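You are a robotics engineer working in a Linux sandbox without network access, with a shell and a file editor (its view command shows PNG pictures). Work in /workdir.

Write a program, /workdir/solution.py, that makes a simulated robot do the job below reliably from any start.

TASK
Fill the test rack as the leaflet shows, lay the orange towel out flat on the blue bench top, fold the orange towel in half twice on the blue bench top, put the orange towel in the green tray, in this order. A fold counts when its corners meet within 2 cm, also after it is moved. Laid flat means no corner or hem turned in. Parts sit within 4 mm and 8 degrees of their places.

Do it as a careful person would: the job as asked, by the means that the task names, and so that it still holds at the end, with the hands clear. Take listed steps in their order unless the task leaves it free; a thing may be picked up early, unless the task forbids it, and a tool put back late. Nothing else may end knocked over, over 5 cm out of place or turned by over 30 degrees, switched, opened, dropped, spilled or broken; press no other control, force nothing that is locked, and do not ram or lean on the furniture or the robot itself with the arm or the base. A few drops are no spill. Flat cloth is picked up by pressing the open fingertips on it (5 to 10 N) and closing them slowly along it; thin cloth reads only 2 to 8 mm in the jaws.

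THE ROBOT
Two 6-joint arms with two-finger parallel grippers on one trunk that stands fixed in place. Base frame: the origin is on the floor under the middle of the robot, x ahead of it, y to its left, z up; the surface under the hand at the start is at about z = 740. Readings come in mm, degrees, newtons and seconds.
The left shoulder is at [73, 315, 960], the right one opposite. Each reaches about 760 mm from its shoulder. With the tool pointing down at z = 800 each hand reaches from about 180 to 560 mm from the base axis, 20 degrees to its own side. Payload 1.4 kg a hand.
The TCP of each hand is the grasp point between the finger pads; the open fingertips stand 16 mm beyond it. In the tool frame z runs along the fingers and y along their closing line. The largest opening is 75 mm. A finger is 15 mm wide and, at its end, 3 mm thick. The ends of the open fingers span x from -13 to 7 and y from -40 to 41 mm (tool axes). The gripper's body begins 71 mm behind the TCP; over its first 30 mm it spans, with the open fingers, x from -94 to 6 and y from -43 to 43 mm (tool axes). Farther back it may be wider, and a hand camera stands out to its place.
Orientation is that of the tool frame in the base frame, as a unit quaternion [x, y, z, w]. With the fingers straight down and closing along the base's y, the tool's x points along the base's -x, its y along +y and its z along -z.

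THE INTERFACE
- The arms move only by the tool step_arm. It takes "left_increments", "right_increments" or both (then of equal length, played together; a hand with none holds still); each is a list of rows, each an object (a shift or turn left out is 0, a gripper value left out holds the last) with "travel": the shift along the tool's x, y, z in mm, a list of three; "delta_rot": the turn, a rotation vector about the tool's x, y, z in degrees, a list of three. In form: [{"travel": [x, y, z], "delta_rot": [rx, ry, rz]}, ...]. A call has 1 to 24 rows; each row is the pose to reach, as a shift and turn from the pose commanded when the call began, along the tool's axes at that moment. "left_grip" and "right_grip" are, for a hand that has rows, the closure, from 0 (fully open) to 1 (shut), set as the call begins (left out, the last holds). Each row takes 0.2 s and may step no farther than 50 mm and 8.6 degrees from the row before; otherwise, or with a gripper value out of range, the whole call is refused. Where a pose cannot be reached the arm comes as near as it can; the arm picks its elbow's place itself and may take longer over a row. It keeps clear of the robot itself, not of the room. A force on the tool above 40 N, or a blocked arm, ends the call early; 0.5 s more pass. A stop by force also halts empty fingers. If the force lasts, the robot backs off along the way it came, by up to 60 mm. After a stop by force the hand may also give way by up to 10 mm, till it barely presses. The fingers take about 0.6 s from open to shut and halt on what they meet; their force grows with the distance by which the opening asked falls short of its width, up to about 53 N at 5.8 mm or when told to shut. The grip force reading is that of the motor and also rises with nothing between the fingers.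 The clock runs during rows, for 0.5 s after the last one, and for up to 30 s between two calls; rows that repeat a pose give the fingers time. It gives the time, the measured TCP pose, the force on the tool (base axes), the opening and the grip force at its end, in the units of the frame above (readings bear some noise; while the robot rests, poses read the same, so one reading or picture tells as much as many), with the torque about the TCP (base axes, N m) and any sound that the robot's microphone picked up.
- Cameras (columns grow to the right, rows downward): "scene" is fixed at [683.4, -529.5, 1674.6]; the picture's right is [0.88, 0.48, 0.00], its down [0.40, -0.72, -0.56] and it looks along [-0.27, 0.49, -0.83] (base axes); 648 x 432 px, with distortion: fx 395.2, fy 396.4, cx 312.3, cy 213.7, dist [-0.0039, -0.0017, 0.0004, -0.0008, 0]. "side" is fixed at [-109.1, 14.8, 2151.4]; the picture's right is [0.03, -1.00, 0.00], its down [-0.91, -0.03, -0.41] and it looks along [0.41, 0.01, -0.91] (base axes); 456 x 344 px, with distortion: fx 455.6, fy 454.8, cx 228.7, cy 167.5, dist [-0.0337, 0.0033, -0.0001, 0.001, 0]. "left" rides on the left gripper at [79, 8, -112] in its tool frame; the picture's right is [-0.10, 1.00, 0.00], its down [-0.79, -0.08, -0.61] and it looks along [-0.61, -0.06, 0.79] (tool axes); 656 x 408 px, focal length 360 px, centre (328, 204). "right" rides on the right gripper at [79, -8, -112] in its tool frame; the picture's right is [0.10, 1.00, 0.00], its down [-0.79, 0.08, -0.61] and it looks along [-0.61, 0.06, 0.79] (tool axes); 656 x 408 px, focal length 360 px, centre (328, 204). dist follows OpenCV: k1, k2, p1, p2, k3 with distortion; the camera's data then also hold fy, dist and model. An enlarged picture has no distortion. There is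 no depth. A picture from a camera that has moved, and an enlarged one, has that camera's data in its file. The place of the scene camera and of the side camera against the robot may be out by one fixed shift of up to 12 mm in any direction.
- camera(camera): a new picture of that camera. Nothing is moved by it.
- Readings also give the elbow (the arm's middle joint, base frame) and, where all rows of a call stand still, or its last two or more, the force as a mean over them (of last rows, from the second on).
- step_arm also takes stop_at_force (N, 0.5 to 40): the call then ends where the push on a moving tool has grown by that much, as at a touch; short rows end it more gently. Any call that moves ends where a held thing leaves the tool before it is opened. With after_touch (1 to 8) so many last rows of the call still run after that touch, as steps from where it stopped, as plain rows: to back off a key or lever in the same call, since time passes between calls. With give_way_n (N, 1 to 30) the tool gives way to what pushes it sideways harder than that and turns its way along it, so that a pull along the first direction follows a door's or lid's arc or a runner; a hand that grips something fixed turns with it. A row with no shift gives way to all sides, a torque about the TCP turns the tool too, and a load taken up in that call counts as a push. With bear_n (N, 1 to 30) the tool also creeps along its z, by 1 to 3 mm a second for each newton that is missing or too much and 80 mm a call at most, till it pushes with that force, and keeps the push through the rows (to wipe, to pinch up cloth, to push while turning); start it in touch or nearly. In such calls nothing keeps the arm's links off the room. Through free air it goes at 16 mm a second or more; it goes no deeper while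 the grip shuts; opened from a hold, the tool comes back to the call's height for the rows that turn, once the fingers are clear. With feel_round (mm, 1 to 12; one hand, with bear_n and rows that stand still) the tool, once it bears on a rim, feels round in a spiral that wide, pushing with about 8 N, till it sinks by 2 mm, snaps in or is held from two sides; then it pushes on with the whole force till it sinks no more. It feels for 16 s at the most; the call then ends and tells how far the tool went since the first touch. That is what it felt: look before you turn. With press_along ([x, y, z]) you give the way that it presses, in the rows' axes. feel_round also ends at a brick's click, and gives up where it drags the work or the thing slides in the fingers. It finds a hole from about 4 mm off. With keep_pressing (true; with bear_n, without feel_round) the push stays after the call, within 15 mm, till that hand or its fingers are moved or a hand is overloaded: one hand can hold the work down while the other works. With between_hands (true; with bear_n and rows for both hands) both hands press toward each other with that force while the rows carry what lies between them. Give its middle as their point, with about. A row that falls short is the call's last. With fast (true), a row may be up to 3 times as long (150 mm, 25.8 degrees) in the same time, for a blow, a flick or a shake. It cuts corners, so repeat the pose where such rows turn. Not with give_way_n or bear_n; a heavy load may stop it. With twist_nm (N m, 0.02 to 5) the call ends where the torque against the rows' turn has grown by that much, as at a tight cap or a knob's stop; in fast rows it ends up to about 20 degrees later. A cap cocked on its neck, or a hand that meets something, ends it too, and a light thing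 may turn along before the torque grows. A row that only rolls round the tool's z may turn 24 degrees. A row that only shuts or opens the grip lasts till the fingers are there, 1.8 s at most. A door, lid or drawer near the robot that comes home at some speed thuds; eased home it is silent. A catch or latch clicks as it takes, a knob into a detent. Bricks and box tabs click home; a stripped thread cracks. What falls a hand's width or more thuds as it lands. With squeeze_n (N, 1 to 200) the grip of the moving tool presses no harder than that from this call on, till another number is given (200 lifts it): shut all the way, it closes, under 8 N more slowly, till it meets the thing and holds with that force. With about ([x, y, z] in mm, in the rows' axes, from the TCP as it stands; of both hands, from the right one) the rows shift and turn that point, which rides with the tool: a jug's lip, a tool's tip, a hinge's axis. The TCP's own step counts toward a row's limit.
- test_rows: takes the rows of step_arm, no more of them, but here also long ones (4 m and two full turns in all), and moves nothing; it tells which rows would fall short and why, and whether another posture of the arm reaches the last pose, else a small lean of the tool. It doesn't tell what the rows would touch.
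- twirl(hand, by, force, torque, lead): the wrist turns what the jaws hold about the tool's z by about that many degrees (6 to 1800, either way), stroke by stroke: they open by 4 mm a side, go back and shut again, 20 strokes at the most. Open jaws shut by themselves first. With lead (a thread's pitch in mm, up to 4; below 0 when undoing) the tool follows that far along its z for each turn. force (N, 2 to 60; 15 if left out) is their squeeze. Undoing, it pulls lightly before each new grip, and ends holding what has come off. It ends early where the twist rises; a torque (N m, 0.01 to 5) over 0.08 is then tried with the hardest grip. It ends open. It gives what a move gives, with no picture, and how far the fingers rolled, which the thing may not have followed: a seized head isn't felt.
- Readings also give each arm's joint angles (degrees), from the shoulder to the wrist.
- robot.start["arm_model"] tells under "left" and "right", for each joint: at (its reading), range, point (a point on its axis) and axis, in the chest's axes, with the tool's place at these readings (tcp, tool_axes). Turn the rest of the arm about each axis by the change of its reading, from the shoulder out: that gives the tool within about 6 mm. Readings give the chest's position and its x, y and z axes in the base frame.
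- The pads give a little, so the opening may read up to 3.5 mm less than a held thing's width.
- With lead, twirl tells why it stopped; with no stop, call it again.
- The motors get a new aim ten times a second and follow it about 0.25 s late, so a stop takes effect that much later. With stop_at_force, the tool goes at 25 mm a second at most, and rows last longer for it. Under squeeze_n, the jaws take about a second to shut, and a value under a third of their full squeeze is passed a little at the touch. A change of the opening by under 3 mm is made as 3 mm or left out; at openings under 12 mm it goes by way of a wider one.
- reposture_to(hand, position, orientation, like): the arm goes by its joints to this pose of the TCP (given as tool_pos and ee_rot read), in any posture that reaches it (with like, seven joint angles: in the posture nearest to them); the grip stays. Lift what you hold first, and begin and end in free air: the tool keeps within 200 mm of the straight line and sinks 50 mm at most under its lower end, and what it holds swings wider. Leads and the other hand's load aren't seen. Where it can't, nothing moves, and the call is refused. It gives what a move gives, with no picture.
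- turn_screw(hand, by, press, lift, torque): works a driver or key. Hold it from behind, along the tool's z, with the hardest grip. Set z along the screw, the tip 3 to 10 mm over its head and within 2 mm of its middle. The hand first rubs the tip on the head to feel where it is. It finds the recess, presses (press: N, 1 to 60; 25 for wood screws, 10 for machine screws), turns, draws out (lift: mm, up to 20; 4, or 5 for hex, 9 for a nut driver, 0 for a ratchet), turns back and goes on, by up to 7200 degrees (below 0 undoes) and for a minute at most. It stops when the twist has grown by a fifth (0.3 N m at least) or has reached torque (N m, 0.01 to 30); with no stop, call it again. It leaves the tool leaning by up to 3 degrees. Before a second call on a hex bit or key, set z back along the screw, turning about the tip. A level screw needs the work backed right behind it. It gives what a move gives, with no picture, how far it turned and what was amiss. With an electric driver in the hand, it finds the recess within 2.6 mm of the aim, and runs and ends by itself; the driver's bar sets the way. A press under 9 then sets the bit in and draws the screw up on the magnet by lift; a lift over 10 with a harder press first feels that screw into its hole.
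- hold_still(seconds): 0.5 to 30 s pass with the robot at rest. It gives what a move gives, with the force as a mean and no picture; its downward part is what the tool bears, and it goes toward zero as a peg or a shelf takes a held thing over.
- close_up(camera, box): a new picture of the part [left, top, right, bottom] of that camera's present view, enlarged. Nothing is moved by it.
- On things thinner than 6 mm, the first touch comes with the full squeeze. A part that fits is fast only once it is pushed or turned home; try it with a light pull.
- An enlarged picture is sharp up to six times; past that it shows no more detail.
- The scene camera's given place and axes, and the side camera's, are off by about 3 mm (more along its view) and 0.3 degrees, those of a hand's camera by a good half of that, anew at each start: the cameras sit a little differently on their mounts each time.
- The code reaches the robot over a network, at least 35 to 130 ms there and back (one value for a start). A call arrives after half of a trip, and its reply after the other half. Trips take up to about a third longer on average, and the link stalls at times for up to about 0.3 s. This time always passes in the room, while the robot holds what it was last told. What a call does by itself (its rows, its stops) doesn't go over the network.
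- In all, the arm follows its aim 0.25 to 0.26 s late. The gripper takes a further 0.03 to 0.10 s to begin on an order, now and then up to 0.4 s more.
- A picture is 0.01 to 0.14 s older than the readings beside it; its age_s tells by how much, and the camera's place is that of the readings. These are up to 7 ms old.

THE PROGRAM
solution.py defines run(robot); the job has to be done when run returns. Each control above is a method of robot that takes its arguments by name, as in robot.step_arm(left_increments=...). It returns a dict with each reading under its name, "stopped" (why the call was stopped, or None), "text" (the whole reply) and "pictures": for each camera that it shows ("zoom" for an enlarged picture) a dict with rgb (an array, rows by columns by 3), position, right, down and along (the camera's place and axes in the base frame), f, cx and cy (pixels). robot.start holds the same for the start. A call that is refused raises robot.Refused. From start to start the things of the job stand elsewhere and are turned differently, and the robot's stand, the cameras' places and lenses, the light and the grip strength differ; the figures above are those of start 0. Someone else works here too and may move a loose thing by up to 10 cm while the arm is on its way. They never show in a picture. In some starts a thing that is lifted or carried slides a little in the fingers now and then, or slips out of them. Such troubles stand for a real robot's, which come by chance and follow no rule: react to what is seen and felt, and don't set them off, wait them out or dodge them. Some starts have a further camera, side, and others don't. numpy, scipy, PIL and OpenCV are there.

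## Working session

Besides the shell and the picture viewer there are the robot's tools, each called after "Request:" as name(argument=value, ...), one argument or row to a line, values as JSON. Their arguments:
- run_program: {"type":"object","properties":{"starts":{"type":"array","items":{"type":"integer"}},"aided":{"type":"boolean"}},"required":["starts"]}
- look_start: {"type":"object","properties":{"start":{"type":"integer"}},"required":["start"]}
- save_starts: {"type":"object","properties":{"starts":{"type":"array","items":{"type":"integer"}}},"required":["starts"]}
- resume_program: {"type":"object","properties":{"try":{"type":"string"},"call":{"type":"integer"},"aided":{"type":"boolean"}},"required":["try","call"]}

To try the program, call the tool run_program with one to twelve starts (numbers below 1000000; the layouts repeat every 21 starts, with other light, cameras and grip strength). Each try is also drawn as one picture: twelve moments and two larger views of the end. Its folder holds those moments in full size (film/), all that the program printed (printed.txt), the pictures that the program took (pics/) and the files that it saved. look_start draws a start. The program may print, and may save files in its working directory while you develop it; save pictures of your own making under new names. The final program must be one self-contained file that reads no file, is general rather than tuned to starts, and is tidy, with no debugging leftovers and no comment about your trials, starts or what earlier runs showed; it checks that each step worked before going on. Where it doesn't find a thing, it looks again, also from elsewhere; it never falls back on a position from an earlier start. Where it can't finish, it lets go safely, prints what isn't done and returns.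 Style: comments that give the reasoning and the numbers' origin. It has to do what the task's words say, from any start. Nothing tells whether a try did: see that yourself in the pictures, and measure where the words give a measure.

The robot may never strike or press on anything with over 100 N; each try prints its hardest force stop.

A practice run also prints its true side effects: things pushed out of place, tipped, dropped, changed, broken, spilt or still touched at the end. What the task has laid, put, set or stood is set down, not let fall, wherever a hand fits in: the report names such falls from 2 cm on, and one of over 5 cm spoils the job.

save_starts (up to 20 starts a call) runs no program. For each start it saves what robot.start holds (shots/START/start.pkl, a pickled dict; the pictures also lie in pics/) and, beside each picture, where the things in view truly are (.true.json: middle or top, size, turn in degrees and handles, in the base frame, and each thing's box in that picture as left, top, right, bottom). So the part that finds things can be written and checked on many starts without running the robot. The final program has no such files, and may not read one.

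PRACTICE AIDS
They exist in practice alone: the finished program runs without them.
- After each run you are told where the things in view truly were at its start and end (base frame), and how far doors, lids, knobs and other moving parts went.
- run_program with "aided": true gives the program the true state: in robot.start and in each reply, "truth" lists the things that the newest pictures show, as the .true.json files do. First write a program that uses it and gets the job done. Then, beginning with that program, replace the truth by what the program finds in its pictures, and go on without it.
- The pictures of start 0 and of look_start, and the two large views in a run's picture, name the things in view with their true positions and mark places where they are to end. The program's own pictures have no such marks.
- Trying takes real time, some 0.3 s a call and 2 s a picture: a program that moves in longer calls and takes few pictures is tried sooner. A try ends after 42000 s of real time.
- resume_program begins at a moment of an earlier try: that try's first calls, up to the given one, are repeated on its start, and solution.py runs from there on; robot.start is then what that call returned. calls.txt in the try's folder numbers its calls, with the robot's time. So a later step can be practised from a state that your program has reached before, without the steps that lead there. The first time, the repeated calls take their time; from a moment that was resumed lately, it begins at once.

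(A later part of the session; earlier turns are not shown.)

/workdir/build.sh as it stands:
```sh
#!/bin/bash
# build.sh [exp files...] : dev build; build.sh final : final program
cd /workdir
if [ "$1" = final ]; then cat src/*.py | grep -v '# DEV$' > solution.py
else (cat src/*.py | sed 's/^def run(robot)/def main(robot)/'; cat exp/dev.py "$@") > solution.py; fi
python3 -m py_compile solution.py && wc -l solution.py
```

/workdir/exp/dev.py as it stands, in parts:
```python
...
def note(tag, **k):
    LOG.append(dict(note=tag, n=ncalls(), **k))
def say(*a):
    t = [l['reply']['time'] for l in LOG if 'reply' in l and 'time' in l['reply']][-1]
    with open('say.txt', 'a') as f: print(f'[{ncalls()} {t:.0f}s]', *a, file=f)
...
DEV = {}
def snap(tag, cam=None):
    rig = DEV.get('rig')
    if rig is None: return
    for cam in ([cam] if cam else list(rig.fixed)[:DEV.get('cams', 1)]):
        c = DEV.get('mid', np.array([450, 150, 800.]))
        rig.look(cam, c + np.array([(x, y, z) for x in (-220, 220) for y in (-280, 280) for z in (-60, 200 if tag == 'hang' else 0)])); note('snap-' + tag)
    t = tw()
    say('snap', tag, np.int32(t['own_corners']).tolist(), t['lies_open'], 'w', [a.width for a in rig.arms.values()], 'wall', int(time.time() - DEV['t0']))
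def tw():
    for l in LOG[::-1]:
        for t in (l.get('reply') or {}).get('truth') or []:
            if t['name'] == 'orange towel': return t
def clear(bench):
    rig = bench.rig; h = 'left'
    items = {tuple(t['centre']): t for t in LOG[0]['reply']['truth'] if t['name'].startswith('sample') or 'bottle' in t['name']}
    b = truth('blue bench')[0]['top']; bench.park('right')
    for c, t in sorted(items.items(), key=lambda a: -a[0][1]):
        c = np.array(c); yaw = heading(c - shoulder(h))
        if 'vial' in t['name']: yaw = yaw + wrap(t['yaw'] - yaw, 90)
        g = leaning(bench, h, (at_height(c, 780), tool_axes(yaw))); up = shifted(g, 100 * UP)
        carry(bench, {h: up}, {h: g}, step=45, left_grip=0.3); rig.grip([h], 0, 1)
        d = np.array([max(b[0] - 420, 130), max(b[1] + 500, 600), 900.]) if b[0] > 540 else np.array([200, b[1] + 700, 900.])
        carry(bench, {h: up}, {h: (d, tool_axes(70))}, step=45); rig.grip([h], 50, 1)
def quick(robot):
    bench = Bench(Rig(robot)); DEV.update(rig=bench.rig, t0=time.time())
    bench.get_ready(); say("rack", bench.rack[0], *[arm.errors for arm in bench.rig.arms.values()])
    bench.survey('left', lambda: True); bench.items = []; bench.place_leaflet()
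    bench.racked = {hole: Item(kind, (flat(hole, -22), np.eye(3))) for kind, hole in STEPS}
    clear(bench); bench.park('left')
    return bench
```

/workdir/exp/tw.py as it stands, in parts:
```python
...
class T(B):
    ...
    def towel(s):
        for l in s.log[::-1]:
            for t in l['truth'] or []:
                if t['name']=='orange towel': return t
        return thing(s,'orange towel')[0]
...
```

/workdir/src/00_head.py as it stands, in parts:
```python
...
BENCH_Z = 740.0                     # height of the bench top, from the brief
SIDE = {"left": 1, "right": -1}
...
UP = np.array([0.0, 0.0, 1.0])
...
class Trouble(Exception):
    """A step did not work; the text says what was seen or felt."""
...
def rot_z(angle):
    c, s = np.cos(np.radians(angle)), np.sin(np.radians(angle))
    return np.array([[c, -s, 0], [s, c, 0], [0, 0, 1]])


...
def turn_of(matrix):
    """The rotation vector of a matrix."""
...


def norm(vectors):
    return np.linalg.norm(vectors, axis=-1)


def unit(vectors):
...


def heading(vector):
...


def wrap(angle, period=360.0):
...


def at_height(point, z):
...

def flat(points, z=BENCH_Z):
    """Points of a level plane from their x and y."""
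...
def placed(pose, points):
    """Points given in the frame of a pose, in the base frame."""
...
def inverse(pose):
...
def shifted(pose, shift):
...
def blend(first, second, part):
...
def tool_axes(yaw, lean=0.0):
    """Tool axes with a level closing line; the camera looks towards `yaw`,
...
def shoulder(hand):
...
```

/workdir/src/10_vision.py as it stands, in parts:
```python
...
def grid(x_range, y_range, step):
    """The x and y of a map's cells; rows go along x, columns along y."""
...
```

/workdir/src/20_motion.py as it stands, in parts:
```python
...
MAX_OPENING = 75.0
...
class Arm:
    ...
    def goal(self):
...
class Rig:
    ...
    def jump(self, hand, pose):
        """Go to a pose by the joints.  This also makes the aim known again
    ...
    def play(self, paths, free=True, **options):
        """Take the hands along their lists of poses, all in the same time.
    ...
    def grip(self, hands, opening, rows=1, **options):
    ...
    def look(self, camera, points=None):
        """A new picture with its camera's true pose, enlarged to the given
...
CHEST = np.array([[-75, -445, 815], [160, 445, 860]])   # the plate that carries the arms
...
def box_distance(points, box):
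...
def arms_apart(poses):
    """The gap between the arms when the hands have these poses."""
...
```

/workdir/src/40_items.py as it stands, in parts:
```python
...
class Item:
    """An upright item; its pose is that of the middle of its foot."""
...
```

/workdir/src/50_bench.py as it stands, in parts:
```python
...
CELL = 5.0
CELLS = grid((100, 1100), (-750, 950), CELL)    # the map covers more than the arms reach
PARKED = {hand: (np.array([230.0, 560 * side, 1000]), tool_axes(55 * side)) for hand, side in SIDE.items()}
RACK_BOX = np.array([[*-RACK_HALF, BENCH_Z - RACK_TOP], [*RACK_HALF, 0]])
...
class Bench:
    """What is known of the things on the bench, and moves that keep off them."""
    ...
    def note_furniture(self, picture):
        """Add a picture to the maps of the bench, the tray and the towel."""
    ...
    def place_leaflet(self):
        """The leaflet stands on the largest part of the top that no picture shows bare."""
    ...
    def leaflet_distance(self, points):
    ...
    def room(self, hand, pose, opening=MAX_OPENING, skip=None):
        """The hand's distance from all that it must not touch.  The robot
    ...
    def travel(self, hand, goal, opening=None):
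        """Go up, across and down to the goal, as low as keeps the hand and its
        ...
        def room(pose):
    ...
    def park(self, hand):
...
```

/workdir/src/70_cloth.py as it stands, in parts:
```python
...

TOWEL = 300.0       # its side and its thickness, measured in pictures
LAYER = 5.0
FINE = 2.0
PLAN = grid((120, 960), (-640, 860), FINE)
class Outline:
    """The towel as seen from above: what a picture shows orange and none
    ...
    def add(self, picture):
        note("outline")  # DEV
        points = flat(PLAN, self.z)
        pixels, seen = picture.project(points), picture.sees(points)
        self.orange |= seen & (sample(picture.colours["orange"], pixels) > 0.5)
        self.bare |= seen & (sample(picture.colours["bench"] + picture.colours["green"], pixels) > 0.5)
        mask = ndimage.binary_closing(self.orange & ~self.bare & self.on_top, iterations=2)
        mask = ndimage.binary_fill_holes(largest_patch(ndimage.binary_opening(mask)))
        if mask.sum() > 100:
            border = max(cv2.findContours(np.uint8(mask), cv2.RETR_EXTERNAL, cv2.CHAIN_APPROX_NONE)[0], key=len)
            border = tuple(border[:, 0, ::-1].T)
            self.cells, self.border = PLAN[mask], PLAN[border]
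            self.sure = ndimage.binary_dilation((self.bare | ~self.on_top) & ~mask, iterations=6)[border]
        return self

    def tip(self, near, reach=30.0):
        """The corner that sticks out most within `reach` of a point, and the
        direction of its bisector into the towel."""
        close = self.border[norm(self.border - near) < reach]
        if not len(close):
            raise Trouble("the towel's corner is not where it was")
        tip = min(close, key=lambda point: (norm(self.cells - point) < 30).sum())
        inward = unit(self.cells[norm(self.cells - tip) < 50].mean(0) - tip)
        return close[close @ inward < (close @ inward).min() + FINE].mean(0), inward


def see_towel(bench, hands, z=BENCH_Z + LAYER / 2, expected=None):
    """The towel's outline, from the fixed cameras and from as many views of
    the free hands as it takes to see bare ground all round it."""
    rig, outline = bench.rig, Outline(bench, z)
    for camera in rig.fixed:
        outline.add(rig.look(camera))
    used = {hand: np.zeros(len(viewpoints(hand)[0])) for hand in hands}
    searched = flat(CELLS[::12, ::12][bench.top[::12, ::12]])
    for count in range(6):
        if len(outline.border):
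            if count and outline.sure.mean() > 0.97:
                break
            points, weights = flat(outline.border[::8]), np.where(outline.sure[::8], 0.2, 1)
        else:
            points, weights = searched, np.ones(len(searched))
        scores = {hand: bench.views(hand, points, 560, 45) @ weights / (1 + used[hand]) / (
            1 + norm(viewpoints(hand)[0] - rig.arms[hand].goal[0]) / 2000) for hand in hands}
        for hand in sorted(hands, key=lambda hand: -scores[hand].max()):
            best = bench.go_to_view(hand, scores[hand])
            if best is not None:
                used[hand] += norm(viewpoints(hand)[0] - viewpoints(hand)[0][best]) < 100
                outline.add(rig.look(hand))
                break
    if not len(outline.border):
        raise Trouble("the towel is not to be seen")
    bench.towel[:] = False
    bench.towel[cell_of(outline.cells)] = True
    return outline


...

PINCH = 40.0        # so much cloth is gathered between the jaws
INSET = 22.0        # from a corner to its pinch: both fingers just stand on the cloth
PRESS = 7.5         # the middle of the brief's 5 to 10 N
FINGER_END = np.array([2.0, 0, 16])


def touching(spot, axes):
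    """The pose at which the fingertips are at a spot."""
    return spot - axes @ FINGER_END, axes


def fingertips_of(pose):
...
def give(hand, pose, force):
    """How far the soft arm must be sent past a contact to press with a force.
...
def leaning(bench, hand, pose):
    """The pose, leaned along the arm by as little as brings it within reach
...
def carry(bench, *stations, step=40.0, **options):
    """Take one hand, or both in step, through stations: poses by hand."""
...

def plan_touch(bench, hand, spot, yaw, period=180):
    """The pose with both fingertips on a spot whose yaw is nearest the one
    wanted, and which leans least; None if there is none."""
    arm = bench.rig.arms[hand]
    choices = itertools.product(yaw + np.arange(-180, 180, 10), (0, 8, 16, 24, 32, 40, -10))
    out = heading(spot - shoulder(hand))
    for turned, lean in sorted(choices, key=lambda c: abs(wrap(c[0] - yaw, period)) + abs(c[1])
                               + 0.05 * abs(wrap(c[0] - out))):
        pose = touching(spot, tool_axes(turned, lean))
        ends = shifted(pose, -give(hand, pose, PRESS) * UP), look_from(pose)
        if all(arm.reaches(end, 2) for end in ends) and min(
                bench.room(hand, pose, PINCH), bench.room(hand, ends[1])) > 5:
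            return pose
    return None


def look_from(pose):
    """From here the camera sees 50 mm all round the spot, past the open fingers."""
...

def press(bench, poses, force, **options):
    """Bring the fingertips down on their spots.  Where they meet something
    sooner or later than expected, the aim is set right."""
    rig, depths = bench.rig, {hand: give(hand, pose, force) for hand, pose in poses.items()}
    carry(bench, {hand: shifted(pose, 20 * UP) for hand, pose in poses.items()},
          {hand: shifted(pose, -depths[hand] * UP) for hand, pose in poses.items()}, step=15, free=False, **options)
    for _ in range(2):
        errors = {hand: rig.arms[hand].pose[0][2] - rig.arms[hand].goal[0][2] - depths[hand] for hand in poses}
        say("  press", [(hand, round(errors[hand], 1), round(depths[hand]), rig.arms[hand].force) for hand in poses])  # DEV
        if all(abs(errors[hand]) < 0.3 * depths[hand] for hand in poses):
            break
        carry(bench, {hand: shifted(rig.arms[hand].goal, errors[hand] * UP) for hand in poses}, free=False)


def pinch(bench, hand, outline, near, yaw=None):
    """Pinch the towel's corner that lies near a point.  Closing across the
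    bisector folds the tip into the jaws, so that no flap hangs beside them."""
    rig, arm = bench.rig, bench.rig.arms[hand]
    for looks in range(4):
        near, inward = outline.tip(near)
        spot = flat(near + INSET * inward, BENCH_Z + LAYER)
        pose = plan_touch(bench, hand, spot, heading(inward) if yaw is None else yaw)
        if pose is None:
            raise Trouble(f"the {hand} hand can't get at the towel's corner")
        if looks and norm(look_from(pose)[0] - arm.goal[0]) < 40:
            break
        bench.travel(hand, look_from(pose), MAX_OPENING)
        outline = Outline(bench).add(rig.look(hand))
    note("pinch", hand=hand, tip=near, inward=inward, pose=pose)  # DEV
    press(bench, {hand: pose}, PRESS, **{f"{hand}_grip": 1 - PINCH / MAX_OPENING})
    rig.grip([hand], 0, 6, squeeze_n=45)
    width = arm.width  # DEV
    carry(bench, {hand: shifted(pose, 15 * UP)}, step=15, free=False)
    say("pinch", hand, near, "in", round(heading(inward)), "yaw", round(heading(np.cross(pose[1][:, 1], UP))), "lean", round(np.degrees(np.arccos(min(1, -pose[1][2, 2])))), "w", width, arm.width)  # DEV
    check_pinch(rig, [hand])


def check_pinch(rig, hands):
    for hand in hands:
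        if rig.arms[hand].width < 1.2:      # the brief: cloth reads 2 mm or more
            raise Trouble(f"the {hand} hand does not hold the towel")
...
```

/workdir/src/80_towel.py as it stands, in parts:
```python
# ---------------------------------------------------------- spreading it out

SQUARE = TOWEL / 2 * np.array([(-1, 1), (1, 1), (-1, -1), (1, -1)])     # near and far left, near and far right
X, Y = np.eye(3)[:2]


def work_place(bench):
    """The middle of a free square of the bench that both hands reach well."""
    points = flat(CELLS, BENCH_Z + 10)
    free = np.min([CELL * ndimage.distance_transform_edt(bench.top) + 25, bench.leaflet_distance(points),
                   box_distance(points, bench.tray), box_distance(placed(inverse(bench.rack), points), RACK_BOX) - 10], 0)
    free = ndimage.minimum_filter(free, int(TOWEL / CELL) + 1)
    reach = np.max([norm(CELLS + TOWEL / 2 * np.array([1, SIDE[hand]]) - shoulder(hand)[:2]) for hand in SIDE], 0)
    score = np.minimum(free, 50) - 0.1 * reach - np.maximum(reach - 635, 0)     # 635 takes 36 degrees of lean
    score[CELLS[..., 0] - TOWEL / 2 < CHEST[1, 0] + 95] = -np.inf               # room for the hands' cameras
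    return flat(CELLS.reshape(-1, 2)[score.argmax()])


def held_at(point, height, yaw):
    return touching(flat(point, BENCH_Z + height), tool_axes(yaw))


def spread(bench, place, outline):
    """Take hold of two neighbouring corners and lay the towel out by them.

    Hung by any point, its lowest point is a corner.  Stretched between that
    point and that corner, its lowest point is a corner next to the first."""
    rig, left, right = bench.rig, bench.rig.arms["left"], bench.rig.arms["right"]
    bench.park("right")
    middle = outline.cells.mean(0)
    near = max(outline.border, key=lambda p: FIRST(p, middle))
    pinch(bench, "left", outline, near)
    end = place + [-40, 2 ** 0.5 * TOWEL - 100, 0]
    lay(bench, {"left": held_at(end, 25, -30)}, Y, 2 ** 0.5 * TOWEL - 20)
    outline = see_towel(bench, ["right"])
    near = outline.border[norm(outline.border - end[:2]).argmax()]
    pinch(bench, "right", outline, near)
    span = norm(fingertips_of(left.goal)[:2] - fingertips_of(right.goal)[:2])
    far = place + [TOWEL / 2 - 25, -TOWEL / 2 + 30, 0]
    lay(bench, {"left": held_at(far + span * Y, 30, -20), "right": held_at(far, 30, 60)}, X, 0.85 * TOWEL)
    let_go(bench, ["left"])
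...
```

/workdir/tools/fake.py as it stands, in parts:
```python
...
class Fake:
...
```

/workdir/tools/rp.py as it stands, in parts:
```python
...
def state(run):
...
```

View /workdir/v/p.png

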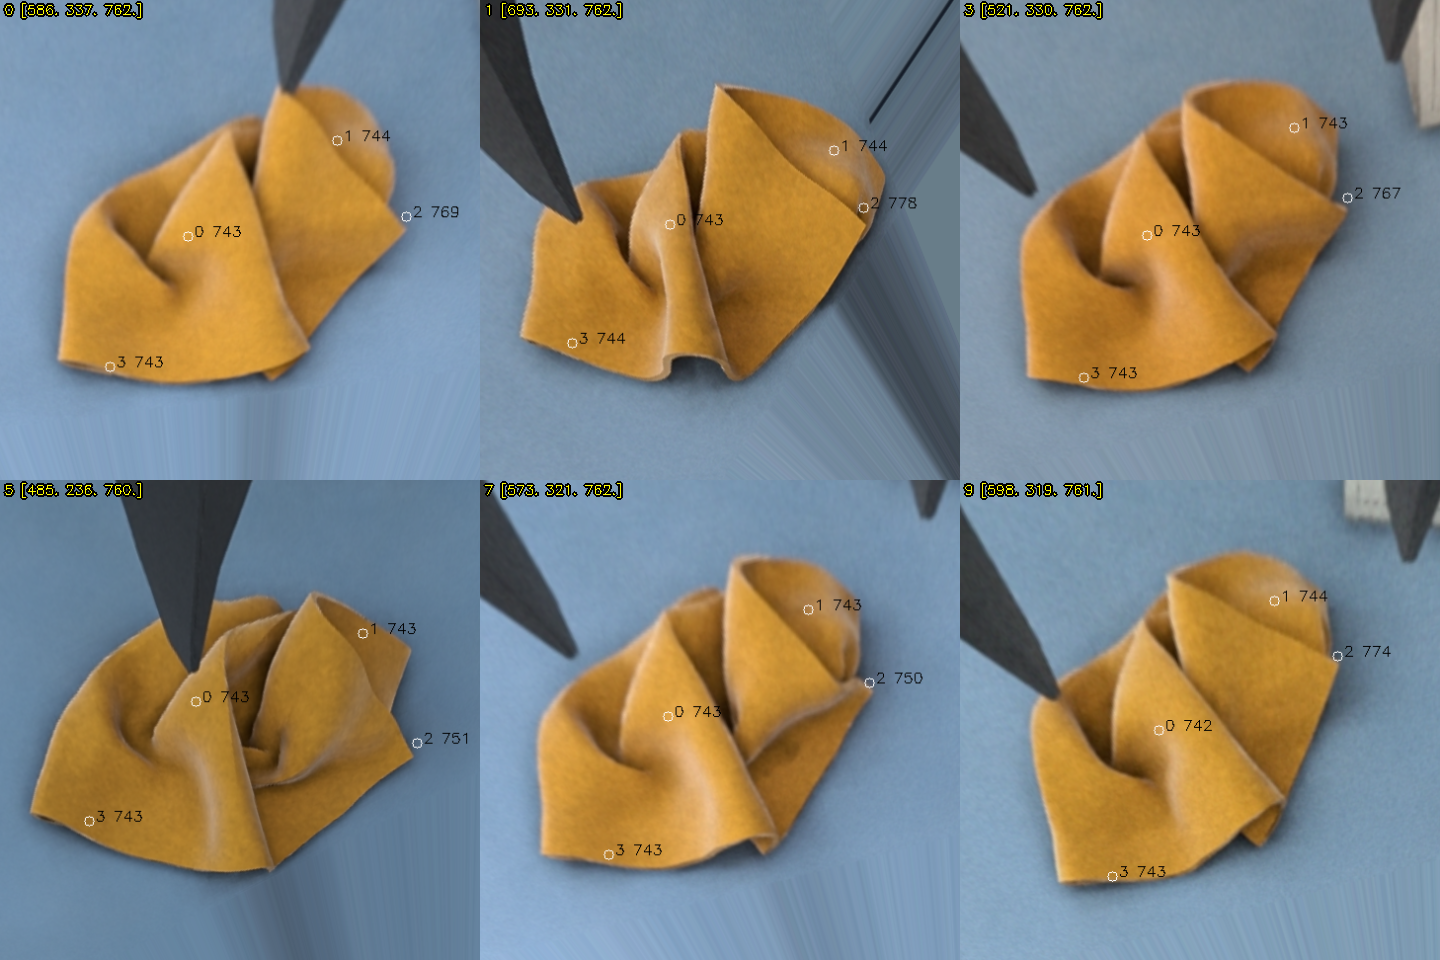

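```bash
cd /workdir && python3 - <<'E'
import re
s=open('src/70_cloth.py').read()
s=s.replace('''TOWEL = 300.0       # its side and its thickness, measured in pictures
LAYER = 5.0
''','''TOWEL = np.array([280.0, 400.0])    # its sides and its thickness, measured in pictures
LAYER = 5.0
''')
a=s.index('    def tip(self'); b=s.index('def see_towel')
s=s[:a]+'''    def tips(self):
        """The points at which the outline comes to a tip, the sharpest first.
        At a true corner a quarter of the ground within 30 mm is covered."""
        covered = (norm(self.border[:, None] - self.border[None, ::len(self.border) // 400 + 1]) < 0).sum(1)
        covered = self.covered
        return [self.border[k] for k in np.argsort(covered) if covered[k] < 0.4
                and k == np.where(norm(self.border - self.border[k]) < 25, covered, 1).argmin()]

    def tip(self, near, reach=30.0):
        """The sharpest point within `reach` of a point, and the direction of
        its bisector into the towel."""
        close = norm(self.border - near) < reach
        if not close.any():
            raise Trouble("the towel's corner is not where it was")
        tip = self.border[np.where(close, self.covered, 1).argmin()]
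        inward = unit(self.cells[norm(self.cells - tip) < 45].mean(0) - tip)
        close = self.border[norm(self.border - tip) < 10]
        return close[close @ inward < (close @ inward).min() + FINE].mean(0), inward

    def rectangle(self):
        """The pose of the smallest rectangle round it, with y along the longer
        side and pointing left, and the rectangle's sides."""
        middle, sides, yaw = cv2.minAreaRect(np.float32(self.border))
        yaw = wrap(yaw + (90 if sides[0] > sides[1] else 0), 180)
        return (flat(middle), rot_z(yaw)), np.sort(sides) + FINE / 2


'''+s[b:]
s=s.replace('''        covered = (norm(self.border[:, None] - self.border[None, ::len(self.border) // 400 + 1]) < 0).sum(1)
''','')
s=s.replace('''            self.sure = ndimage''','''            disc = np.float32(norm(grid((-30, 31), (-30, 31), FINE)) <= 30)
            self.covered = cv2.filter2D(np.float32(mask), -1, disc / disc.sum())[border]
            self.sure = ndimage''')
s=s.replace("def see_towel(bench, hands, z=BENCH_Z + LAYER / 2, expected=None):","def see_towel(bench, hands, z=BENCH_Z + LAYER / 2, looks=6):")
s=s.replace("""    for count in range(6):
        if len(outline.border):
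            if count and outline.sure.mean() > 0.97:""","""    for count in range(6):
        if len(outline.border):
            if count >= looks or count and outline.sure.mean() > 0.97:""")
a=s.index('PINCH = 40.0')
s=s[:a]+'''PRESS = 7.5         # the middle of the brief's 5 to 10 N
FINGER_END = np.array([2.0, 0, 16])
'''+s[s.index('\n\ndef touching'):]
s=s.replace("def plan_touch(bench, hand, spot, yaw, period=180):","def plan_touch(bench, hand, spot, yaw, opening, period=360):")
s=s.replace("bench.room(hand, pose, PINCH)","bench.room(hand, pose, opening)")
a=s.index('def press(')
s=s[:a]+'''def press(bench, poses, force, **options):
    """Bring the fingertips down on their spots.  Where they meet something
    much sooner or later than expected, the aim is set right."""
    rig, depths = bench.rig, {hand: give(hand, pose, force) for hand, pose in poses.items()}
    carry(bench, {hand: shifted(pose, 20 * UP) for hand, pose in poses.items()},
          {hand: shifted(pose, -depths[hand] * UP) for hand, pose in poses.items()}, step=15, free=False, **options)
    for _ in range(2):
        past = {hand: rig.arms[hand].pose[0][2] - rig.arms[hand].goal[0][2] for hand in poses}
        errors = {hand: past[hand] - np.clip(past[hand], depths[hand], 1.4 * depths[hand]) for hand in poses}
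        say("  press", [(hand, round(float(past[hand]), 1), round(depths[hand]), rig.arms[hand].force) for hand in poses])  # DEV
        if all(abs(errors[hand]) < 0.25 * depths[hand] for hand in poses):
            break
        carry(bench, {hand: shifted(rig.arms[hand].goal, errors[hand] * UP) for hand in poses}, free=False)


def pinch(bench, poses, opening):
    """Press the fingertips on the towel and close them; returns the hands that caught it."""
    rig = bench.rig
    press(bench, poses, PRESS, **{f"{hand}_grip": 1 - opening / MAX_OPENING for hand in poses})
    rig.grip(poses, 0, 6, squeeze_n=45)
    say("  closed", [(hand, rig.arms[hand].width, rig.reply[hand + "_gripper_force"]) for hand in poses])  # DEV
    missed = [hand for hand in poses if not holds_cloth(rig.arms[hand])]
    if missed:
        rig.grip(missed, opening)
    carry(bench, {hand: shifted(pose, 15 * UP) for hand, pose in poses.items()}, step=15, free=False)
    return [hand for hand in poses if hand not in missed and holds_cloth(rig.arms[hand])]


def holds_cloth(arm):
    return 1.2 < arm.width < 30     # the brief: cloth reads 2 mm or more


def check_pinch(rig, hands):
    for hand in hands:
        if not holds_cloth(rig.arms[hand]):
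            raise Trouble(f"the {hand} hand does not hold the towel")


def pinch_corner(bench, hand, outline, near, turned=0, period=360):
    """Pinch the towel's corner that lies near a point.  Closing across the
    bisector folds the tip into the jaws, so that no flap hangs beside them."""
    rig, arm = bench.rig, bench.rig.arms[hand]
    for inset, opening in PINCHES():
        for looks in range(4):
            near, inward = outline.tip(near)
            pose = plan_touch(bench, hand, flat(near + inset * inward, BENCH_Z + LAYER), heading(inward) + turned, opening, period)
            if pose is None:
                raise Trouble(f"the {hand} hand can't get at the towel's corner")
            if looks and norm(look_from(pose)[0] - arm.goal[0]) < 40 and norm(turn_of(pose[1] @ arm.goal[1].T)) < 45:
                break
            bench.travel(hand, look_from(pose), MAX_OPENING)
            outline = Outline(bench).add(rig.look(hand))
        note("pinch", hand=hand, tip=near, inward=inward, pose=pose, opening=opening)  # DEV
        own = norm(np.array(tw()["own_corners"])[:, :2] - near)  # DEV
        caught = pinch(bench, {hand: pose}, opening)
        say("pinch", hand, "corner", own.argmin(), round(own.min()), "inset", inset, "open", opening, "in", round(heading(inward)), "yaw", round(heading(np.cross(pose[1][:, 1], UP))), "lean", round(np.degrees(np.arccos(min(1, -pose[1][2, 2])))), "w", arm.width, bool(caught))  # DEV
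        if caught:
            return
    raise Trouble(f"the {hand} hand does not catch the towel's corner")


def tighten(bench, longest):
    """Move the hands apart until the cloth between them holds them back;
    returns the gap between their fingertips."""
    arms = bench.rig.arms
    while True:
        sent, gap = (np.subtract(*(fingertips_of(getattr(arm, name)) for arm in arms.values())) for name in ("goal", "pose"))
        say("  tighten", round(norm(sent)), round(norm(gap)))  # DEV
        if norm(sent) - norm(gap) > 14 or norm(gap) > longest:
            return norm(gap)
        carry(bench, {hand: shifted(arm.goal, 12 * SIDE[hand] * unit(sent)) for hand, arm in arms.items()}, free=False)
        check_pinch(bench.rig, SIDE)


def hang(bench, ends, way, length):
    """Lift the towel, which reaches `length` below the hands, clear of the
    bench, at the place from where it will be drawn along `way` to the `ends`."""
    high = BENCH_Z + length + 45
    start = {hand: (at_height(pose[0] - (length + 30) * way, high), pose[1]) for hand, pose in ends.items()}
    risen = {hand: blend(bench.rig.arms[hand].goal, pose, 0.4) for hand, pose in start.items()}
    carry(bench, {hand: (at_height(pose[0], high - 40), pose[1]) for hand, pose in risen.items()}, start, free=False)
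    check_pinch(bench.rig, ends)


def draw_out(bench, ends, way, length):
    """Lower the hanging towel and draw it along `way`, so that it trails behind the hands."""
    def station(back, z):
        return {hand: (at_height(pose[0] - back * way, z), pose[1]) for hand, pose in ends.items()}

    snap("hang")  # DEV
    carry(bench, station(length + 30, BENCH_Z + length + 25), station(25, next(iter(ends.values()))[0][2] + 20), ends,
          step=25, free=False)
    check_pinch(bench.rig, ends)
    snap("laid")  # DEV


def let_go(bench, hands, opening=MAX_OPENING):
    rig = bench.rig
    rig.grip(hands, opening, 2, squeeze_n=200)
    carry(bench, {hand: shifted(rig.arms[hand].goal, 90 * UP) for hand in hands}, step=20, free=False)
'''
open('src/70_cloth.py','w').write(s)
open('src/80_towel.py','w').write('''

# ---------------------------------------------------------- spreading it out

X, Y = np.eye(3)[:2]


def work_place(bench):
    """The middle of a free patch of the bench that both hands reach well."""
    points = flat(CELLS, BENCH_Z + 10)
    free = np.min([CELL * ndimage.distance_transform_edt(bench.top) + 25, bench.leaflet_distance(points),
                   box_distance(points, bench.tray), box_distance(placed(inverse(bench.rack), points), RACK_BOX) - 10], 0)
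    free = ndimage.minimum_filter(free, np.int32(TOWEL / CELL) + 1)
    reach = np.max([norm(CELLS + TOWEL / 2 * [1, SIDE[hand]] - shoulder(hand)[:2]) for hand in SIDE], 0)
    score = np.minimum(free, 50) - 0.1 * reach - np.maximum(reach - 635, 0)     # 635 takes 36 degrees of lean
    score[CELLS[..., 0] - TOWEL[0] / 2 < CHEST[1, 0] + 95] = -np.inf            # room for the hands' cameras
    return flat(CELLS.reshape(-1, 2)[score.argmax()])


def held_at(point, height, yaw):
    return touching(flat(point, BENCH_Z + height), tool_axes(yaw))


def abreast(middle, gap, height, yaw):
    """Poses of both hands beside a point; the yaw is that of the right one."""
    return {hand: held_at(middle + side * gap / 2 * Y, height, -side * yaw) for hand, side in SIDE.items()}


def open_up(bench, place, outline):
    """Take hold of the two corners of a long side.

    Hung by any point, its lowest point is a corner.  Stretched between that
    point and that corner, it hangs in two flaps that end in the corners next to it."""
    rig, left, right = bench.rig, bench.rig.arms["left"], bench.rig.arms["right"]
    bench.park("right")
    pinch_corner(bench, "left", outline, FIRST(outline.tips()), period=180)
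    length = norm(TOWEL) - 25
    ends = {"left": held_at(place + [-20, length - 110, 0], 25, -30)}
    hang(bench, ends, Y, length)
    draw_out(bench, ends, Y, length)
    outline = see_towel(bench, ["right"], looks=1)
    pinch_corner(bench, "right", outline, outline.border[norm(outline.border - ends["left"][0][:2]).argmax()])
    gap = norm(fingertips_of(left.goal) - fingertips_of(right.goal))
    middle = place + [TOWEL[0] / 2 - 20, 35, 0]
    hang(bench, abreast(middle, gap - 15, 25, 60), X, 220)
    gap = tighten(bench, norm(TOWEL) - 40)
    draw_out(bench, abreast(middle, gap, 25, 60), X, 220)
    let_go(bench, ["left"])
    outline, held = see_towel(bench, ["left"], looks=1), fingertips_of(right.pose)[:2]
    tips = [tip for tip in outline.tips() if tip[0] < held[0] - 70]
    say("tips", [(tip, round(norm(tip - held))) for tip in tips])  # DEV
    if not tips:
        raise Trouble("no corner shows beside the stretched towel")
    pinch_corner(bench, "left", outline, min(tips, key=lambda tip: abs(norm(tip - held) - (TOWEL[1] - 35))))


def lay_flat(bench, place, way):
    """Lay the towel by the corners of a long side, which end up ahead on the way."""
    middle, length, yaw = place + (TOWEL[0] / 2 - 35) * way, TOWEL[0] - 25, -45 * way[0]
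    hang(bench, abreast(middle, TOWEL[1] - 110, 20, yaw), -(-way), length)
    gap = tighten(bench, TOWEL[1] - 20)
    SHAKE(bench)
    draw_out(bench, abreast(middle, gap + 4, DROP, yaw), way, length)
    let_go(bench, list(SIDE), 60)
''')
open('exp/t2.py','w').write('''
import os, random
R = random.Random(os.urandom(4))
def PINCHES():
    c = [(24, 40), (34, 40), (34, 56), (44, 56), (42, 72)]; R.shuffle(c); return c[:4]
def SHAKE(bench):
    if not DEV['shake']: return
    g = {h: a.goal for h, a in bench.rig.arms.items()}
    snap('hang')
    bench.rig.play({h: [shifted(p, [dx, 0, dz]) for dx, dz in ((0, -20), (0, 20), (0, -20), (0, 20), (0, -20), (0, 0), (0, 0))] for h, p in g.items()}, False)
def true_flat():
    c = np.array(tw()['own_corners']); d = norm(c - np.roll(c, -1, 0)); return d, (d > [380, 262, 380, 262]).all() and c[:, 2].max() < 752
def recover(bench):
    rig = bench.rig
    for h, a in rig.arms.items():
        if holds_cloth(a): carry(bench, {h: held_at(np.clip(fingertips_of(a.goal), [300, -100, 0], [520, 500, 0]), 40, 0)}, free=False)
    rig.grip(list(SIDE), 75, 2, squeeze_n=200)
    for h, a in rig.arms.items(): rig.jump(h, leaning(bench, h, (at_height(a.pose[0], max(a.pose[0][2], 880)), a.pose[1])))
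def look_all(bench, tag, z=BENCH_Z + 2.5):
    for h in SIDE: bench.park(h)
    DEV['cams'] = 2; snap(tag); DEV['cams'] = 1
    o = see_towel(bench, list(SIDE), z); r, sides = o.rectangle()
    say('RECT', tag, r[0][:2], round(heading(r[1][:, 0])), sides, 'fill', round(len(o.cells) * 4 / sides.prod(), 3), true_flat())
    return o, r, sides
def take(bench, spots, opening, tag):
    "spots: hand -> (spot, yaw)"
    todo = dict(spots)
    for go in range(3):
        poses = {h: plan_touch(bench, h, s, y, opening) for h, (s, y) in todo.items()}
        for h, p in poses.items(): bench.travel(h, shifted(p, 60 * UP), opening)
        got = pinch(bench, poses, opening)
        say('take', tag, 'open', opening, [(h, bench.rig.arms[h].width, h in got, round(heading(np.cross(p[1][:, 1], UP)))) for h, p in poses.items()])
        todo = {h: v for h, v in todo.items() if h not in got}; opening = min(opening + 12, 75)
        if not todo: return
    raise Trouble('no catch')
def arc(bench, starts, ends, top):
    mid = {h: shifted(blend(starts[h], ends[h], 0.5), top * UP) for h in starts}
    late = {h: shifted(blend(starts[h], ends[h], 0.9), 0.25 * top * UP) for h in starts}
    carry(bench, mid, late, ends, step=20, free=False); snap('laid')
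def fold1(bench, r, sides, kind):
    u, v = r[1].T[:2]; yaw = heading(u); op = R.choice([40, 56]); say('FOLD1', kind, op)
    if kind == 'mid':
        take(bench, {h: (flat(r[0] + s * (sides[1] / 2 - 18) * v, BENCH_Z + 5), yaw - 90 * s) for h, s in SIDE.items()}, op, 'f1')
        way = -X; middle = DEV['place'] - 50 * X; L = 140 - op / 2; gap = sides[1] - 36
        hang(bench, abreast(middle, gap + 5, 15, 90), way, L + 5); draw_out(bench, abreast(middle, gap + 5, 15, 90), way, L + 25)
    else:
        ins = op / 2 + 6; d = sides[0] / 2 - 12
        take(bench, {h: (flat(r[0] + s * (sides[1] / 2 - ins) * v + d * u, BENCH_Z + 5), yaw) for h, s in SIDE.items()}, op, 'f1')
        st = {h: bench.rig.arms[h].goal for h in SIDE}
        ends = {h: held_at(r[0] + s * (sides[1] / 2 - ins - op / 4) * v - (d - 0) * u, 20, yaw) for h, s in SIDE.items()}
        arc(bench, st, ends, 0.8 * d)
    let_go(bench, list(SIDE))
def fold2(bench, r, sides, kind, open_side):
    u, v = r[1].T[:2]; yaw = heading(u); op = R.choice([56, 72]); off = R.choice([0, 25]); say('FOLD2', kind, op, off)
    if kind == 'mid':
        h = 'right'; bench.park('left'); take(bench, {h: (flat(r[0] + off * open_side * u, BENCH_Z + 10), yaw)}, op, 'f2')
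        ends = {h: held_at(DEV['place'] - 60 * Y, 25, 0)}; L = 200 - op / 2
        hang(bench, ends, -Y, L + 10); draw_out(bench, ends, -Y, L + 25)
    else:
        h = 'left'; bench.park('right'); d = sides[1] / 2 - 14
        take(bench, {h: (flat(r[0] + d * v + off * open_side * u, BENCH_Z + 10), yaw - 90)}, op, 'f2')
        arc(bench, {h: bench.rig.arms[h].goal}, {h: held_at(r[0] - d * v + off * open_side * u, 30, yaw - 90)}, 0.8 * d)
    let_go(bench, [h])
def transfer(bench, r, sides, open_x, open_y):
    u, v = r[1].T[:2]; yaw = heading(u); kind = R.choice(['spine', 'ends', 'corners', 'side']); op = R.choice([56, 72]); h = 'right'; bench.park('left')
    tray = flat(bench.tray.mean(0)); say('TRANSFER', kind, op)
    local, closing, way = {'spine': ([0, -open_y * (sides[1] / 2 - 25)], 90, -open_y * Y), 'ends': ([0, open_y * (sides[1] / 2 - 28)], 90, open_y * Y),
        'corners': ([open_x * (sides[0] / 2 - op / 2 - 10), open_y * (sides[1] / 2 - 28)], 90, open_y * Y), 'side': ([open_x * (sides[0] / 2 - 25), 0], 0, open_x * X)}[kind]
    local = flat(local, 0); take(bench, {h: (flat(placed(r, local), BENCH_Z + 18), yaw + closing)}, op, 'tr')
    L = abs(way[:2]) @ sides - 25; ends = {h: held_at(tray + local, 45, closing)}
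    DEV['mid'] = tray + [0, 100, 60]
    g = bench.rig.arms[h].goal; carry(bench, {h: shifted(g, (L + 90) * UP - 0.5 * L * way)}, free=False)
    hi = at_height(ends[h][0] - (L - 5) * way, BENCH_Z + L + 110); carry(bench, {h: (hi, ends[h][1])}, free=False); snap('hang')
    carry(bench, {h: (at_height(hi, BENCH_Z + L + 25), ends[h][1])}, ends, step=20, free=False); snap('laid')
    let_go(bench, [h]); bench.park(h); DEV['cams'] = 2; snap('tray')
def main(robot):
    global FIRST, DROP
    DROP = R.choice([2, 14]); DEV['shake'] = R.random() < 0.5; k = R.choice([0, 1])
    bench = quick(robot); place = work_place(bench); DEV['mid'] = place + 60 * UP; DEV['place'] = place
    FIRST = [lambda tips: min(tips[:3], key=lambda p: p[0] - p[1]), lambda tips: min(tips[:3], key=lambda p: p[1])][k]
    say('place', place, 'DROP', DROP, 'first', k, 'shake', DEV['shake'])
    o = see_towel(bench, ['left']); r, sides = o.rectangle(); way = -X; fresh = 0
    for go in range(4):
        try:
            if sides[1] > 360 and sides[0] > 240 and len(o.cells) * 4 > 0.85 * TOWEL.prod() and fresh:
                way = -way; say('REFINE', way); fresh = 0
                for h, s in SIDE.items(): pinch_corner(bench, h, o, placed(r, flat(sides / 2 * [way[0], s], 0))[:2], 180 * (way[0] > 0))
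            else:
                open_up(bench, place, o); way = -X; fresh = 1
            lay_flat(bench, place, way)
        except Trouble as t:
            say('TROUBLE', t); recover(bench); fresh = 0
        o, r, sides = look_all(bench, 'flat')
        if true_flat()[1]: break
        if time.time() - DEV['t0'] > 3300: return
    else: return
    k1 = R.choice(['mid', 'mid', 'corner']); fold1(bench, r, sides, k1); o, r, sides = look_all(bench, 'fold1', BENCH_Z + 5)
    ox = 1 if k1 == 'mid' else -1
    k2 = R.choice(['mid', 'mid', 'end']); fold2(bench, r, sides, k2, ox); o, r, sides = look_all(bench, 'fold2', BENCH_Z + 10)
    transfer(bench, r, sides, ox, 1 if k2 == 'mid' else -1)
''')
d=open('exp/dev.py').read()
d=d.replace('''        g = leaning(bench, h, (at_height(c, 780), tool_axes(yaw))); up = shifted(g, 100 * UP)
        carry(bench, {h: up}, {h: g}, step=45, left_grip=0.3); rig.grip([h], 0, 1)
        d = np.array([max(b[0] - 420, 130), max(b[1] + 500, 600), 900.]) if b[0] > 540 else np.array([200, b[1] + 700, 900.])
        carry(bench, {h: up}, {h: (d, tool_axes(70))}, step=45); rig.grip([h], 50, 1)
''','''        if c[1] > b[1] + 500: continue
        try:
            if c[0] < 300: yaw += 90 if yaw < 0 else -90
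            g = leaning(bench, h, (at_height(c, 780), tool_axes(yaw))); up = shifted(g, 100 * UP)
            bench.travel(h, up, 52); carry(bench, {h: g}, step=45); rig.grip([h], 0, 1)
            d = np.array([max(b[0] - 420, 130), max(b[1] + 500, 600), 900.]) if b[0] > 540 else np.array([200, b[1] + 700, 900.])
            carry(bench, {h: up}, step=45); bench.travel(h, (d, tool_axes(70))); rig.grip([h], 50, 1)
        except Trouble as t:
            say('clear', c, t); rig.jump(h, PARKED[h]); rig.grip([h], 50, 1)
''')
open('exp/dev.py','w').write(d)
E
sed -i 's/-(-way)/way/' src/80_towel.py; cat tools/c7.py; cat tools/fake.py
```

```text
from rp import *
# kinematic dry run of the towel sequence
from fake import Fake
for s in (1,3,13,5):
    S,L,rig,P,pic,r=state(f'009_start{s}'); b=S.Bench(rig); b.rack=(r,S.rot_z(0))
    n=int(re.findall(r'\[(\d+) \d+s\] items',open(f'runs/009_start{s}/say.txt').read())[0])
    for p in P:
        if p['n']<=n and p['data']['f']<600: b.note_furniture(pic(p))
    b.place_leaflet(); place=S.work_place(b); print(s,place)
    f=Fake(s,S); rig.robot=f; S.say=S.note=S.snap=lambda *a,**k:None
    for h in S.SIDE: rig.jump(h,S.PARKED[h])
    t=time.time(); o=S.Outline(b).add(pic([p for p in P if p['cam']=='scene'][0])); print(time.time()-t,len(o.cells)*4,o.sure.mean())
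    S.check_pinch=lambda *a:None
    def show(tag): print('  ',tag,[(a.goal[0].round().tolist(),round(np.degrees(np.arccos(min(1,-a.goal[1][2,2]))))) for a in rig.arms.values()],round(S.arms_apart({h:a.goal for h,a in rig.arms.items()})),[round(b.room(h,a.goal,0)) for h,a in rig.arms.items()])
    S.snap=show
    def pinch(h,spot,yaw):
        p=S.plan_touch(b,h,S.flat(spot,745),yaw); b.travel(h,S.look_from(p)); S.carry(b,{h:p}); show('pinch')
    X,Y=S.X,S.Y; T=300
    near=max(o.border,key=lambda p:-S.norm(p-[60,300])); near,inw=o.tip(near); pinch('left',near+22*inw,S.heading(inw))
    end = place + [-40, 2 ** 0.5 * T - 100, 0]
    S.lay(b, {"left": S.held_at(end, 25, -30)}, Y, 2 ** 0.5 * T - 20)
    span=300; pinch('right',end-span*Y,90)
    far = place + [T / 2 - 25, -T / 2 + 30, 0]
    S.lay(b, {"left": S.held_at(far + span * Y, 30, -20), "right": S.held_at(far, 30, 60)}, X, 0.85 * T)
    S.let_go(b,['left']); pinch('left',far+[-230,170,0],10); S.DROP=12; S.lay_flat(b,place); print(f.t)
    S.LOG[:]=[dict(reply=f.start)]; S.clear(b)
# smoke test: fake.py START  (kinematic robot, stale pictures)
import sys,os,importlib.util,numpy as np
sys.path.insert(0,'/workdir/tools')
import u
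from scipy.spatial.transform import Rotation as Ro
def load(path='/workdir/solution.py'):
    spec=importlib.util.spec_from_file_location('sol',path); S=importlib.util.module_from_spec(spec); spec.loader.exec_module(S); return S
class Fake:
    class Refused(Exception): pass
    def __init__(s,i,S):
        s.S=S; s.start=u.start(i); s.start['truth']=u.truth(i); s.t=0; s.n=0
        s.p={h:(np.array(s.start[h+'_tool_pos']),Ro.from_quat(s.start[h+'_ee_rot']).as_matrix()) for h in ('left','right')}
        s.m={h:S.compose(S.inverse(s.p[h]),S.Picture(h,s.start['pictures'][h]).read_pose) for h in s.p}; s.w={h:75. for h in s.p}
    def rep(s):
        r=dict(time=s.t,stopped=None,text='',pictures={})
        for h,(p,R) in s.p.items(): r.update({h+'_tool_pos':p.tolist(),h+'_ee_rot':Ro.from_matrix(R).as_quat().tolist(),h+'_grip_width':s.w[h],h+'_ft_force':[0,0,0]})
        return r
    def reposture_to(s,hand,position,orientation,like=None):
        s.p[hand]=(np.array(position),Ro.from_quat(orientation).as_matrix()); s.t+=1.5; return s.rep()
    def step_arm(s,**k):
        for h in s.p:
            rows=k.get(h+'_increments')
            if not rows: continue
            assert 1<=len(rows)<=24; p0,R0=s.p[h]; a,b=np.zeros(3),np.eye(3)
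            for r in rows:
                t,R=np.array(r['travel']),Ro.from_rotvec(r['delta_rot'],degrees=True).as_matrix()
                assert np.linalg.norm(t-a)<=50 and np.degrees(Ro.from_matrix(R@b.T).magnitude())<=8.6; a,b=t,R
            s.p[h]=(p0+R0@a,R0@b); n=len(rows)
            if h+'_grip' in k: assert 0<=k[h+'_grip']<=1; s.w[h]=75*(1-k[h+'_grip'])
        s.t+=.2*n+.6; return s.rep()
    def pic(s,c):
        d=dict(s.start['pictures'][c])
        if c in s.p:
            p,R=s.S.compose(s.p[c],s.m[c]); d.update(position=p,right=R[:,0],down=R[:,1],along=R[:,2])
        return d
    def camera(s,camera): return dict(pictures={camera:s.pic(camera)},text='')
    def close_up(s,camera,box): return dict(pictures={'zoom':s.pic(camera)},text='')
    def hold_still(s,seconds): s.t+=seconds; return s.rep()
if __name__=='__main__':
    S=load(); os.makedirs('/tmp/fake',exist_ok=True); os.chdir('/tmp/fake')
    if os.path.exists('say.txt'): os.remove('say.txt')
    f=Fake(int(sys.argv[1]),S); S.run(f); print('time',f.t,'calls',S.ncalls())
```

```bash
cd /workdir && ./build.sh exp/t2.py && cat > tools/c8.py <<'E'
from rp import *
# kinematic dry run of exp/t2 with synthetic outlines
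from fake import Fake
import traceback
for s,variant in [(int(a.split(':')[0]),a.split(':')[1]) for a in sys.argv[1:]]:
    S,L,rig,P,pic,r=state(f'009_start{s}'); b=S.Bench(rig); b.rack=(r,S.rot_z(0))
    n=int(re.findall(r'\[(\d+) \d+s\] items',open(f'runs/009_start{s}/say.txt').read())[0])
    for p in P:
        if p['n']<=n and p['data']['f']<600: b.note_furniture(pic(p))
    b.place_leaflet(); place=S.work_place(b); print('==',s,place,b.tray.mean(0))
    b.racked={hole:S.Item(kind,(S.flat(hole,-22),np.eye(3))) for kind,hole in S.STEPS}
    o0=S.Outline(b).add(pic([p for p in P if p['cam']=='scene'][0])); print('tips',o0.tips())
    f=Fake(s,S); rig.robot=f; S.say=S.note=lambda *a,**k:None; S.tw=lambda:dict(own_corners=np.zeros((4,3)))
    for h in S.SIDE: rig.jump(h,S.PARKED[h])
    S.holds_cloth=lambda a:True; cur=[o0.border]; real=S.Outline.add
    class Pic:
        def project(s,p): return np.stack(np.meshgrid(np.arange(p.shape[1]),np.arange(p.shape[0])),-1).astype(float)
        def sees(s,p): return np.ones(p.shape[:2],bool)
    def add(self,_):
        m=cv2.fillPoly(np.zeros(S.PLAN.shape[:2],np.float32),[np.int32((np.array(cur[0])[:,:2]-S.PLAN[0,0])[:,::-1]/2)],1); p=Pic(); p.colours=dict(orange=m,bench=1-m,green=0*m); return real(self,p)
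    S.Outline.add=add; rig.look=lambda *a:None
    def show(tag): print('  ',tag,[(np.int32(S.fingertips_of(a.goal)).tolist(),round(np.degrees(np.arccos(min(1,-a.goal[1][2,2]))))) for a in rig.arms.values()],round(S.arms_apart({h:a.goal for h,a in rig.arms.items()})),[round(b.room(h,a.goal,0)) for h,a in rig.arms.items()])
    def rect(c,a,d): return c[:2]+np.array([(-1,-1),(1,-1),(1,1),(-1,1)])*[a/2,d/2]
    stage=[0]
    def snap(tag):
        show(tag); l,rr=[S.fingertips_of(a.goal)[:2] for a in rig.arms.values()]
        if tag=='laid':
            stage[0]+=1
            if stage[0]==1: cur[0]=l+np.array([(0,20),(70,-380),(0,-450),(-70,-380)])
            if stage[0]==2: cur[0]=rr+np.array([(0,-20),(0,450),(-230,300),(-160,220),(-230,140)])
            if stage[0]>=3: cur[0]=rect(place,280,400)
    S.snap=snap; oldp=S.pinch
    def pinch(*a): g=oldp(*a); show('pinch'); return g
    S.pinch=pinch; S.DEV.update(shake=True,place=place); S.DROP=2; X,Y=S.X,S.Y
    S.FIRST=(lambda tips: min(tips[:3], key=lambda p: p[0]-p[1])) if variant[0]=='a' else (lambda tips: min(tips[:3], key=lambda p: p[1]))
    try:
        S.open_up(b,place,S.see_towel(b,['left'])); S.lay_flat(b,place,-X)
        o=S.see_towel(b,['left','right']); r,sides=o.rectangle(); print(r[0],S.heading(r[1][:,0]),sides)
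        for h,sd in S.SIDE.items(): S.pinch_corner(b,h,o,S.placed(r,S.flat(sides/2*[1,sd],0))[:2],180)
        S.lay_flat(b,place,X); [b.park(h) for h in S.SIDE]
        S.fold1(b,r,sides,'mid' if variant[0]=='a' else 'corner'); [b.park(h) for h in S.SIDE]
        S.fold2(b,(place+(10 if variant[0]=='a' else -70)*X,np.eye(3)),np.array([140,400]),'mid' if variant[0]=='a' else 'end',1); [b.park(h) for h in S.SIDE]
        for k in ('spine','ends','corners','side'):
            S.R.choice=lambda c:k if 'spine' in c else c[0]; print(k)
            S.transfer(b,(place+[10,30,0] if variant[0]=='a' else place+[-70,-100,0],np.eye(3)),np.array([140,200]),1 if variant[0]=='a' else -1,1 if variant[0]=='a' else -1)
    except Exception: print(traceback.format_exc()[-700:])
    print(f.t)
E
cd /workdir && python3 tools/c8.py 1:a 13:b 2>&1 | cut -c1-150
```

```text
2031 solution.py
== 1 [500.  35. 740.] [ 630. -350.  755.]
tips [array([622., 468.]), array([764., 332.]), array([752., 236.]), array([602., 312.])]
py", line 1830, in open_up
    pinch_corner(bench, "left", outline, FIRST(outline.tips()), period=180)
    ~~~~~~~~~~~~^^^^^^^^^^^^^^^^^^^^^^^^^^^^^^^^^^^^^^^^^^^^^^^^^^^^^^^^^^^
  File "/workdir/solution.py", line 1749, in pinch_corner
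    caught = pinch(bench, {hand: pose}, opening)
  File "/workdir/tools/c8.py", line 33, in pinch
    def pinch(*a): g=oldp(*a); show('pinch'); return g
                     ~~~~^^^^
  File "/workdir/solution.py", line 1715, in pinch
    say("  closed", [(hand, rig.arms[hand].width, rig.reply[hand + "_gripper_force"]) for hand in poses])  # DEV
                                                  ~~~~~~~~~^^^^^^^^^^^^^^^^^^^^^^^^^
KeyError: 'left_gripper_force'

18.8
== 13 [395. 230. 740.] [ 422.5 -145.   755. ]
tips [array([508., 372.]), array([342., 478.]), array([352., 422.]), array([334., 572.]), array([512., 512.])]
py", line 1830, in open_up
    pinch_corner(bench, "left", outline, FIRST(outline.tips()), period=180)
    ~~~~~~~~~~~~^^^^^^^^^^^^^^^^^^^^^^^^^^^^^^^^^^^^^^^^^^^^^^^^^^^^^^^^^^^
  File "/workdir/solution.py", line 1749, in pinch_corner
    caught = pinch(bench, {hand: pose}, opening)
  File "/workdir/tools/c8.py", line 33, in pinch
    def pinch(*a): g=oldp(*a); show('pinch'); return g
                     ~~~~^^^^
  File "/workdir/solution.py", line 1715, in pinch
    say("  closed", [(hand, rig.arms[hand].width, rig.reply[hand + "_gripper_force"]) for hand in poses])  # DEV
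                                                  ~~~~~~~~~^^^^^^^^^^^^^^^^^^^^^^^^^
KeyError: 'left_gripper_force'

18.2
```

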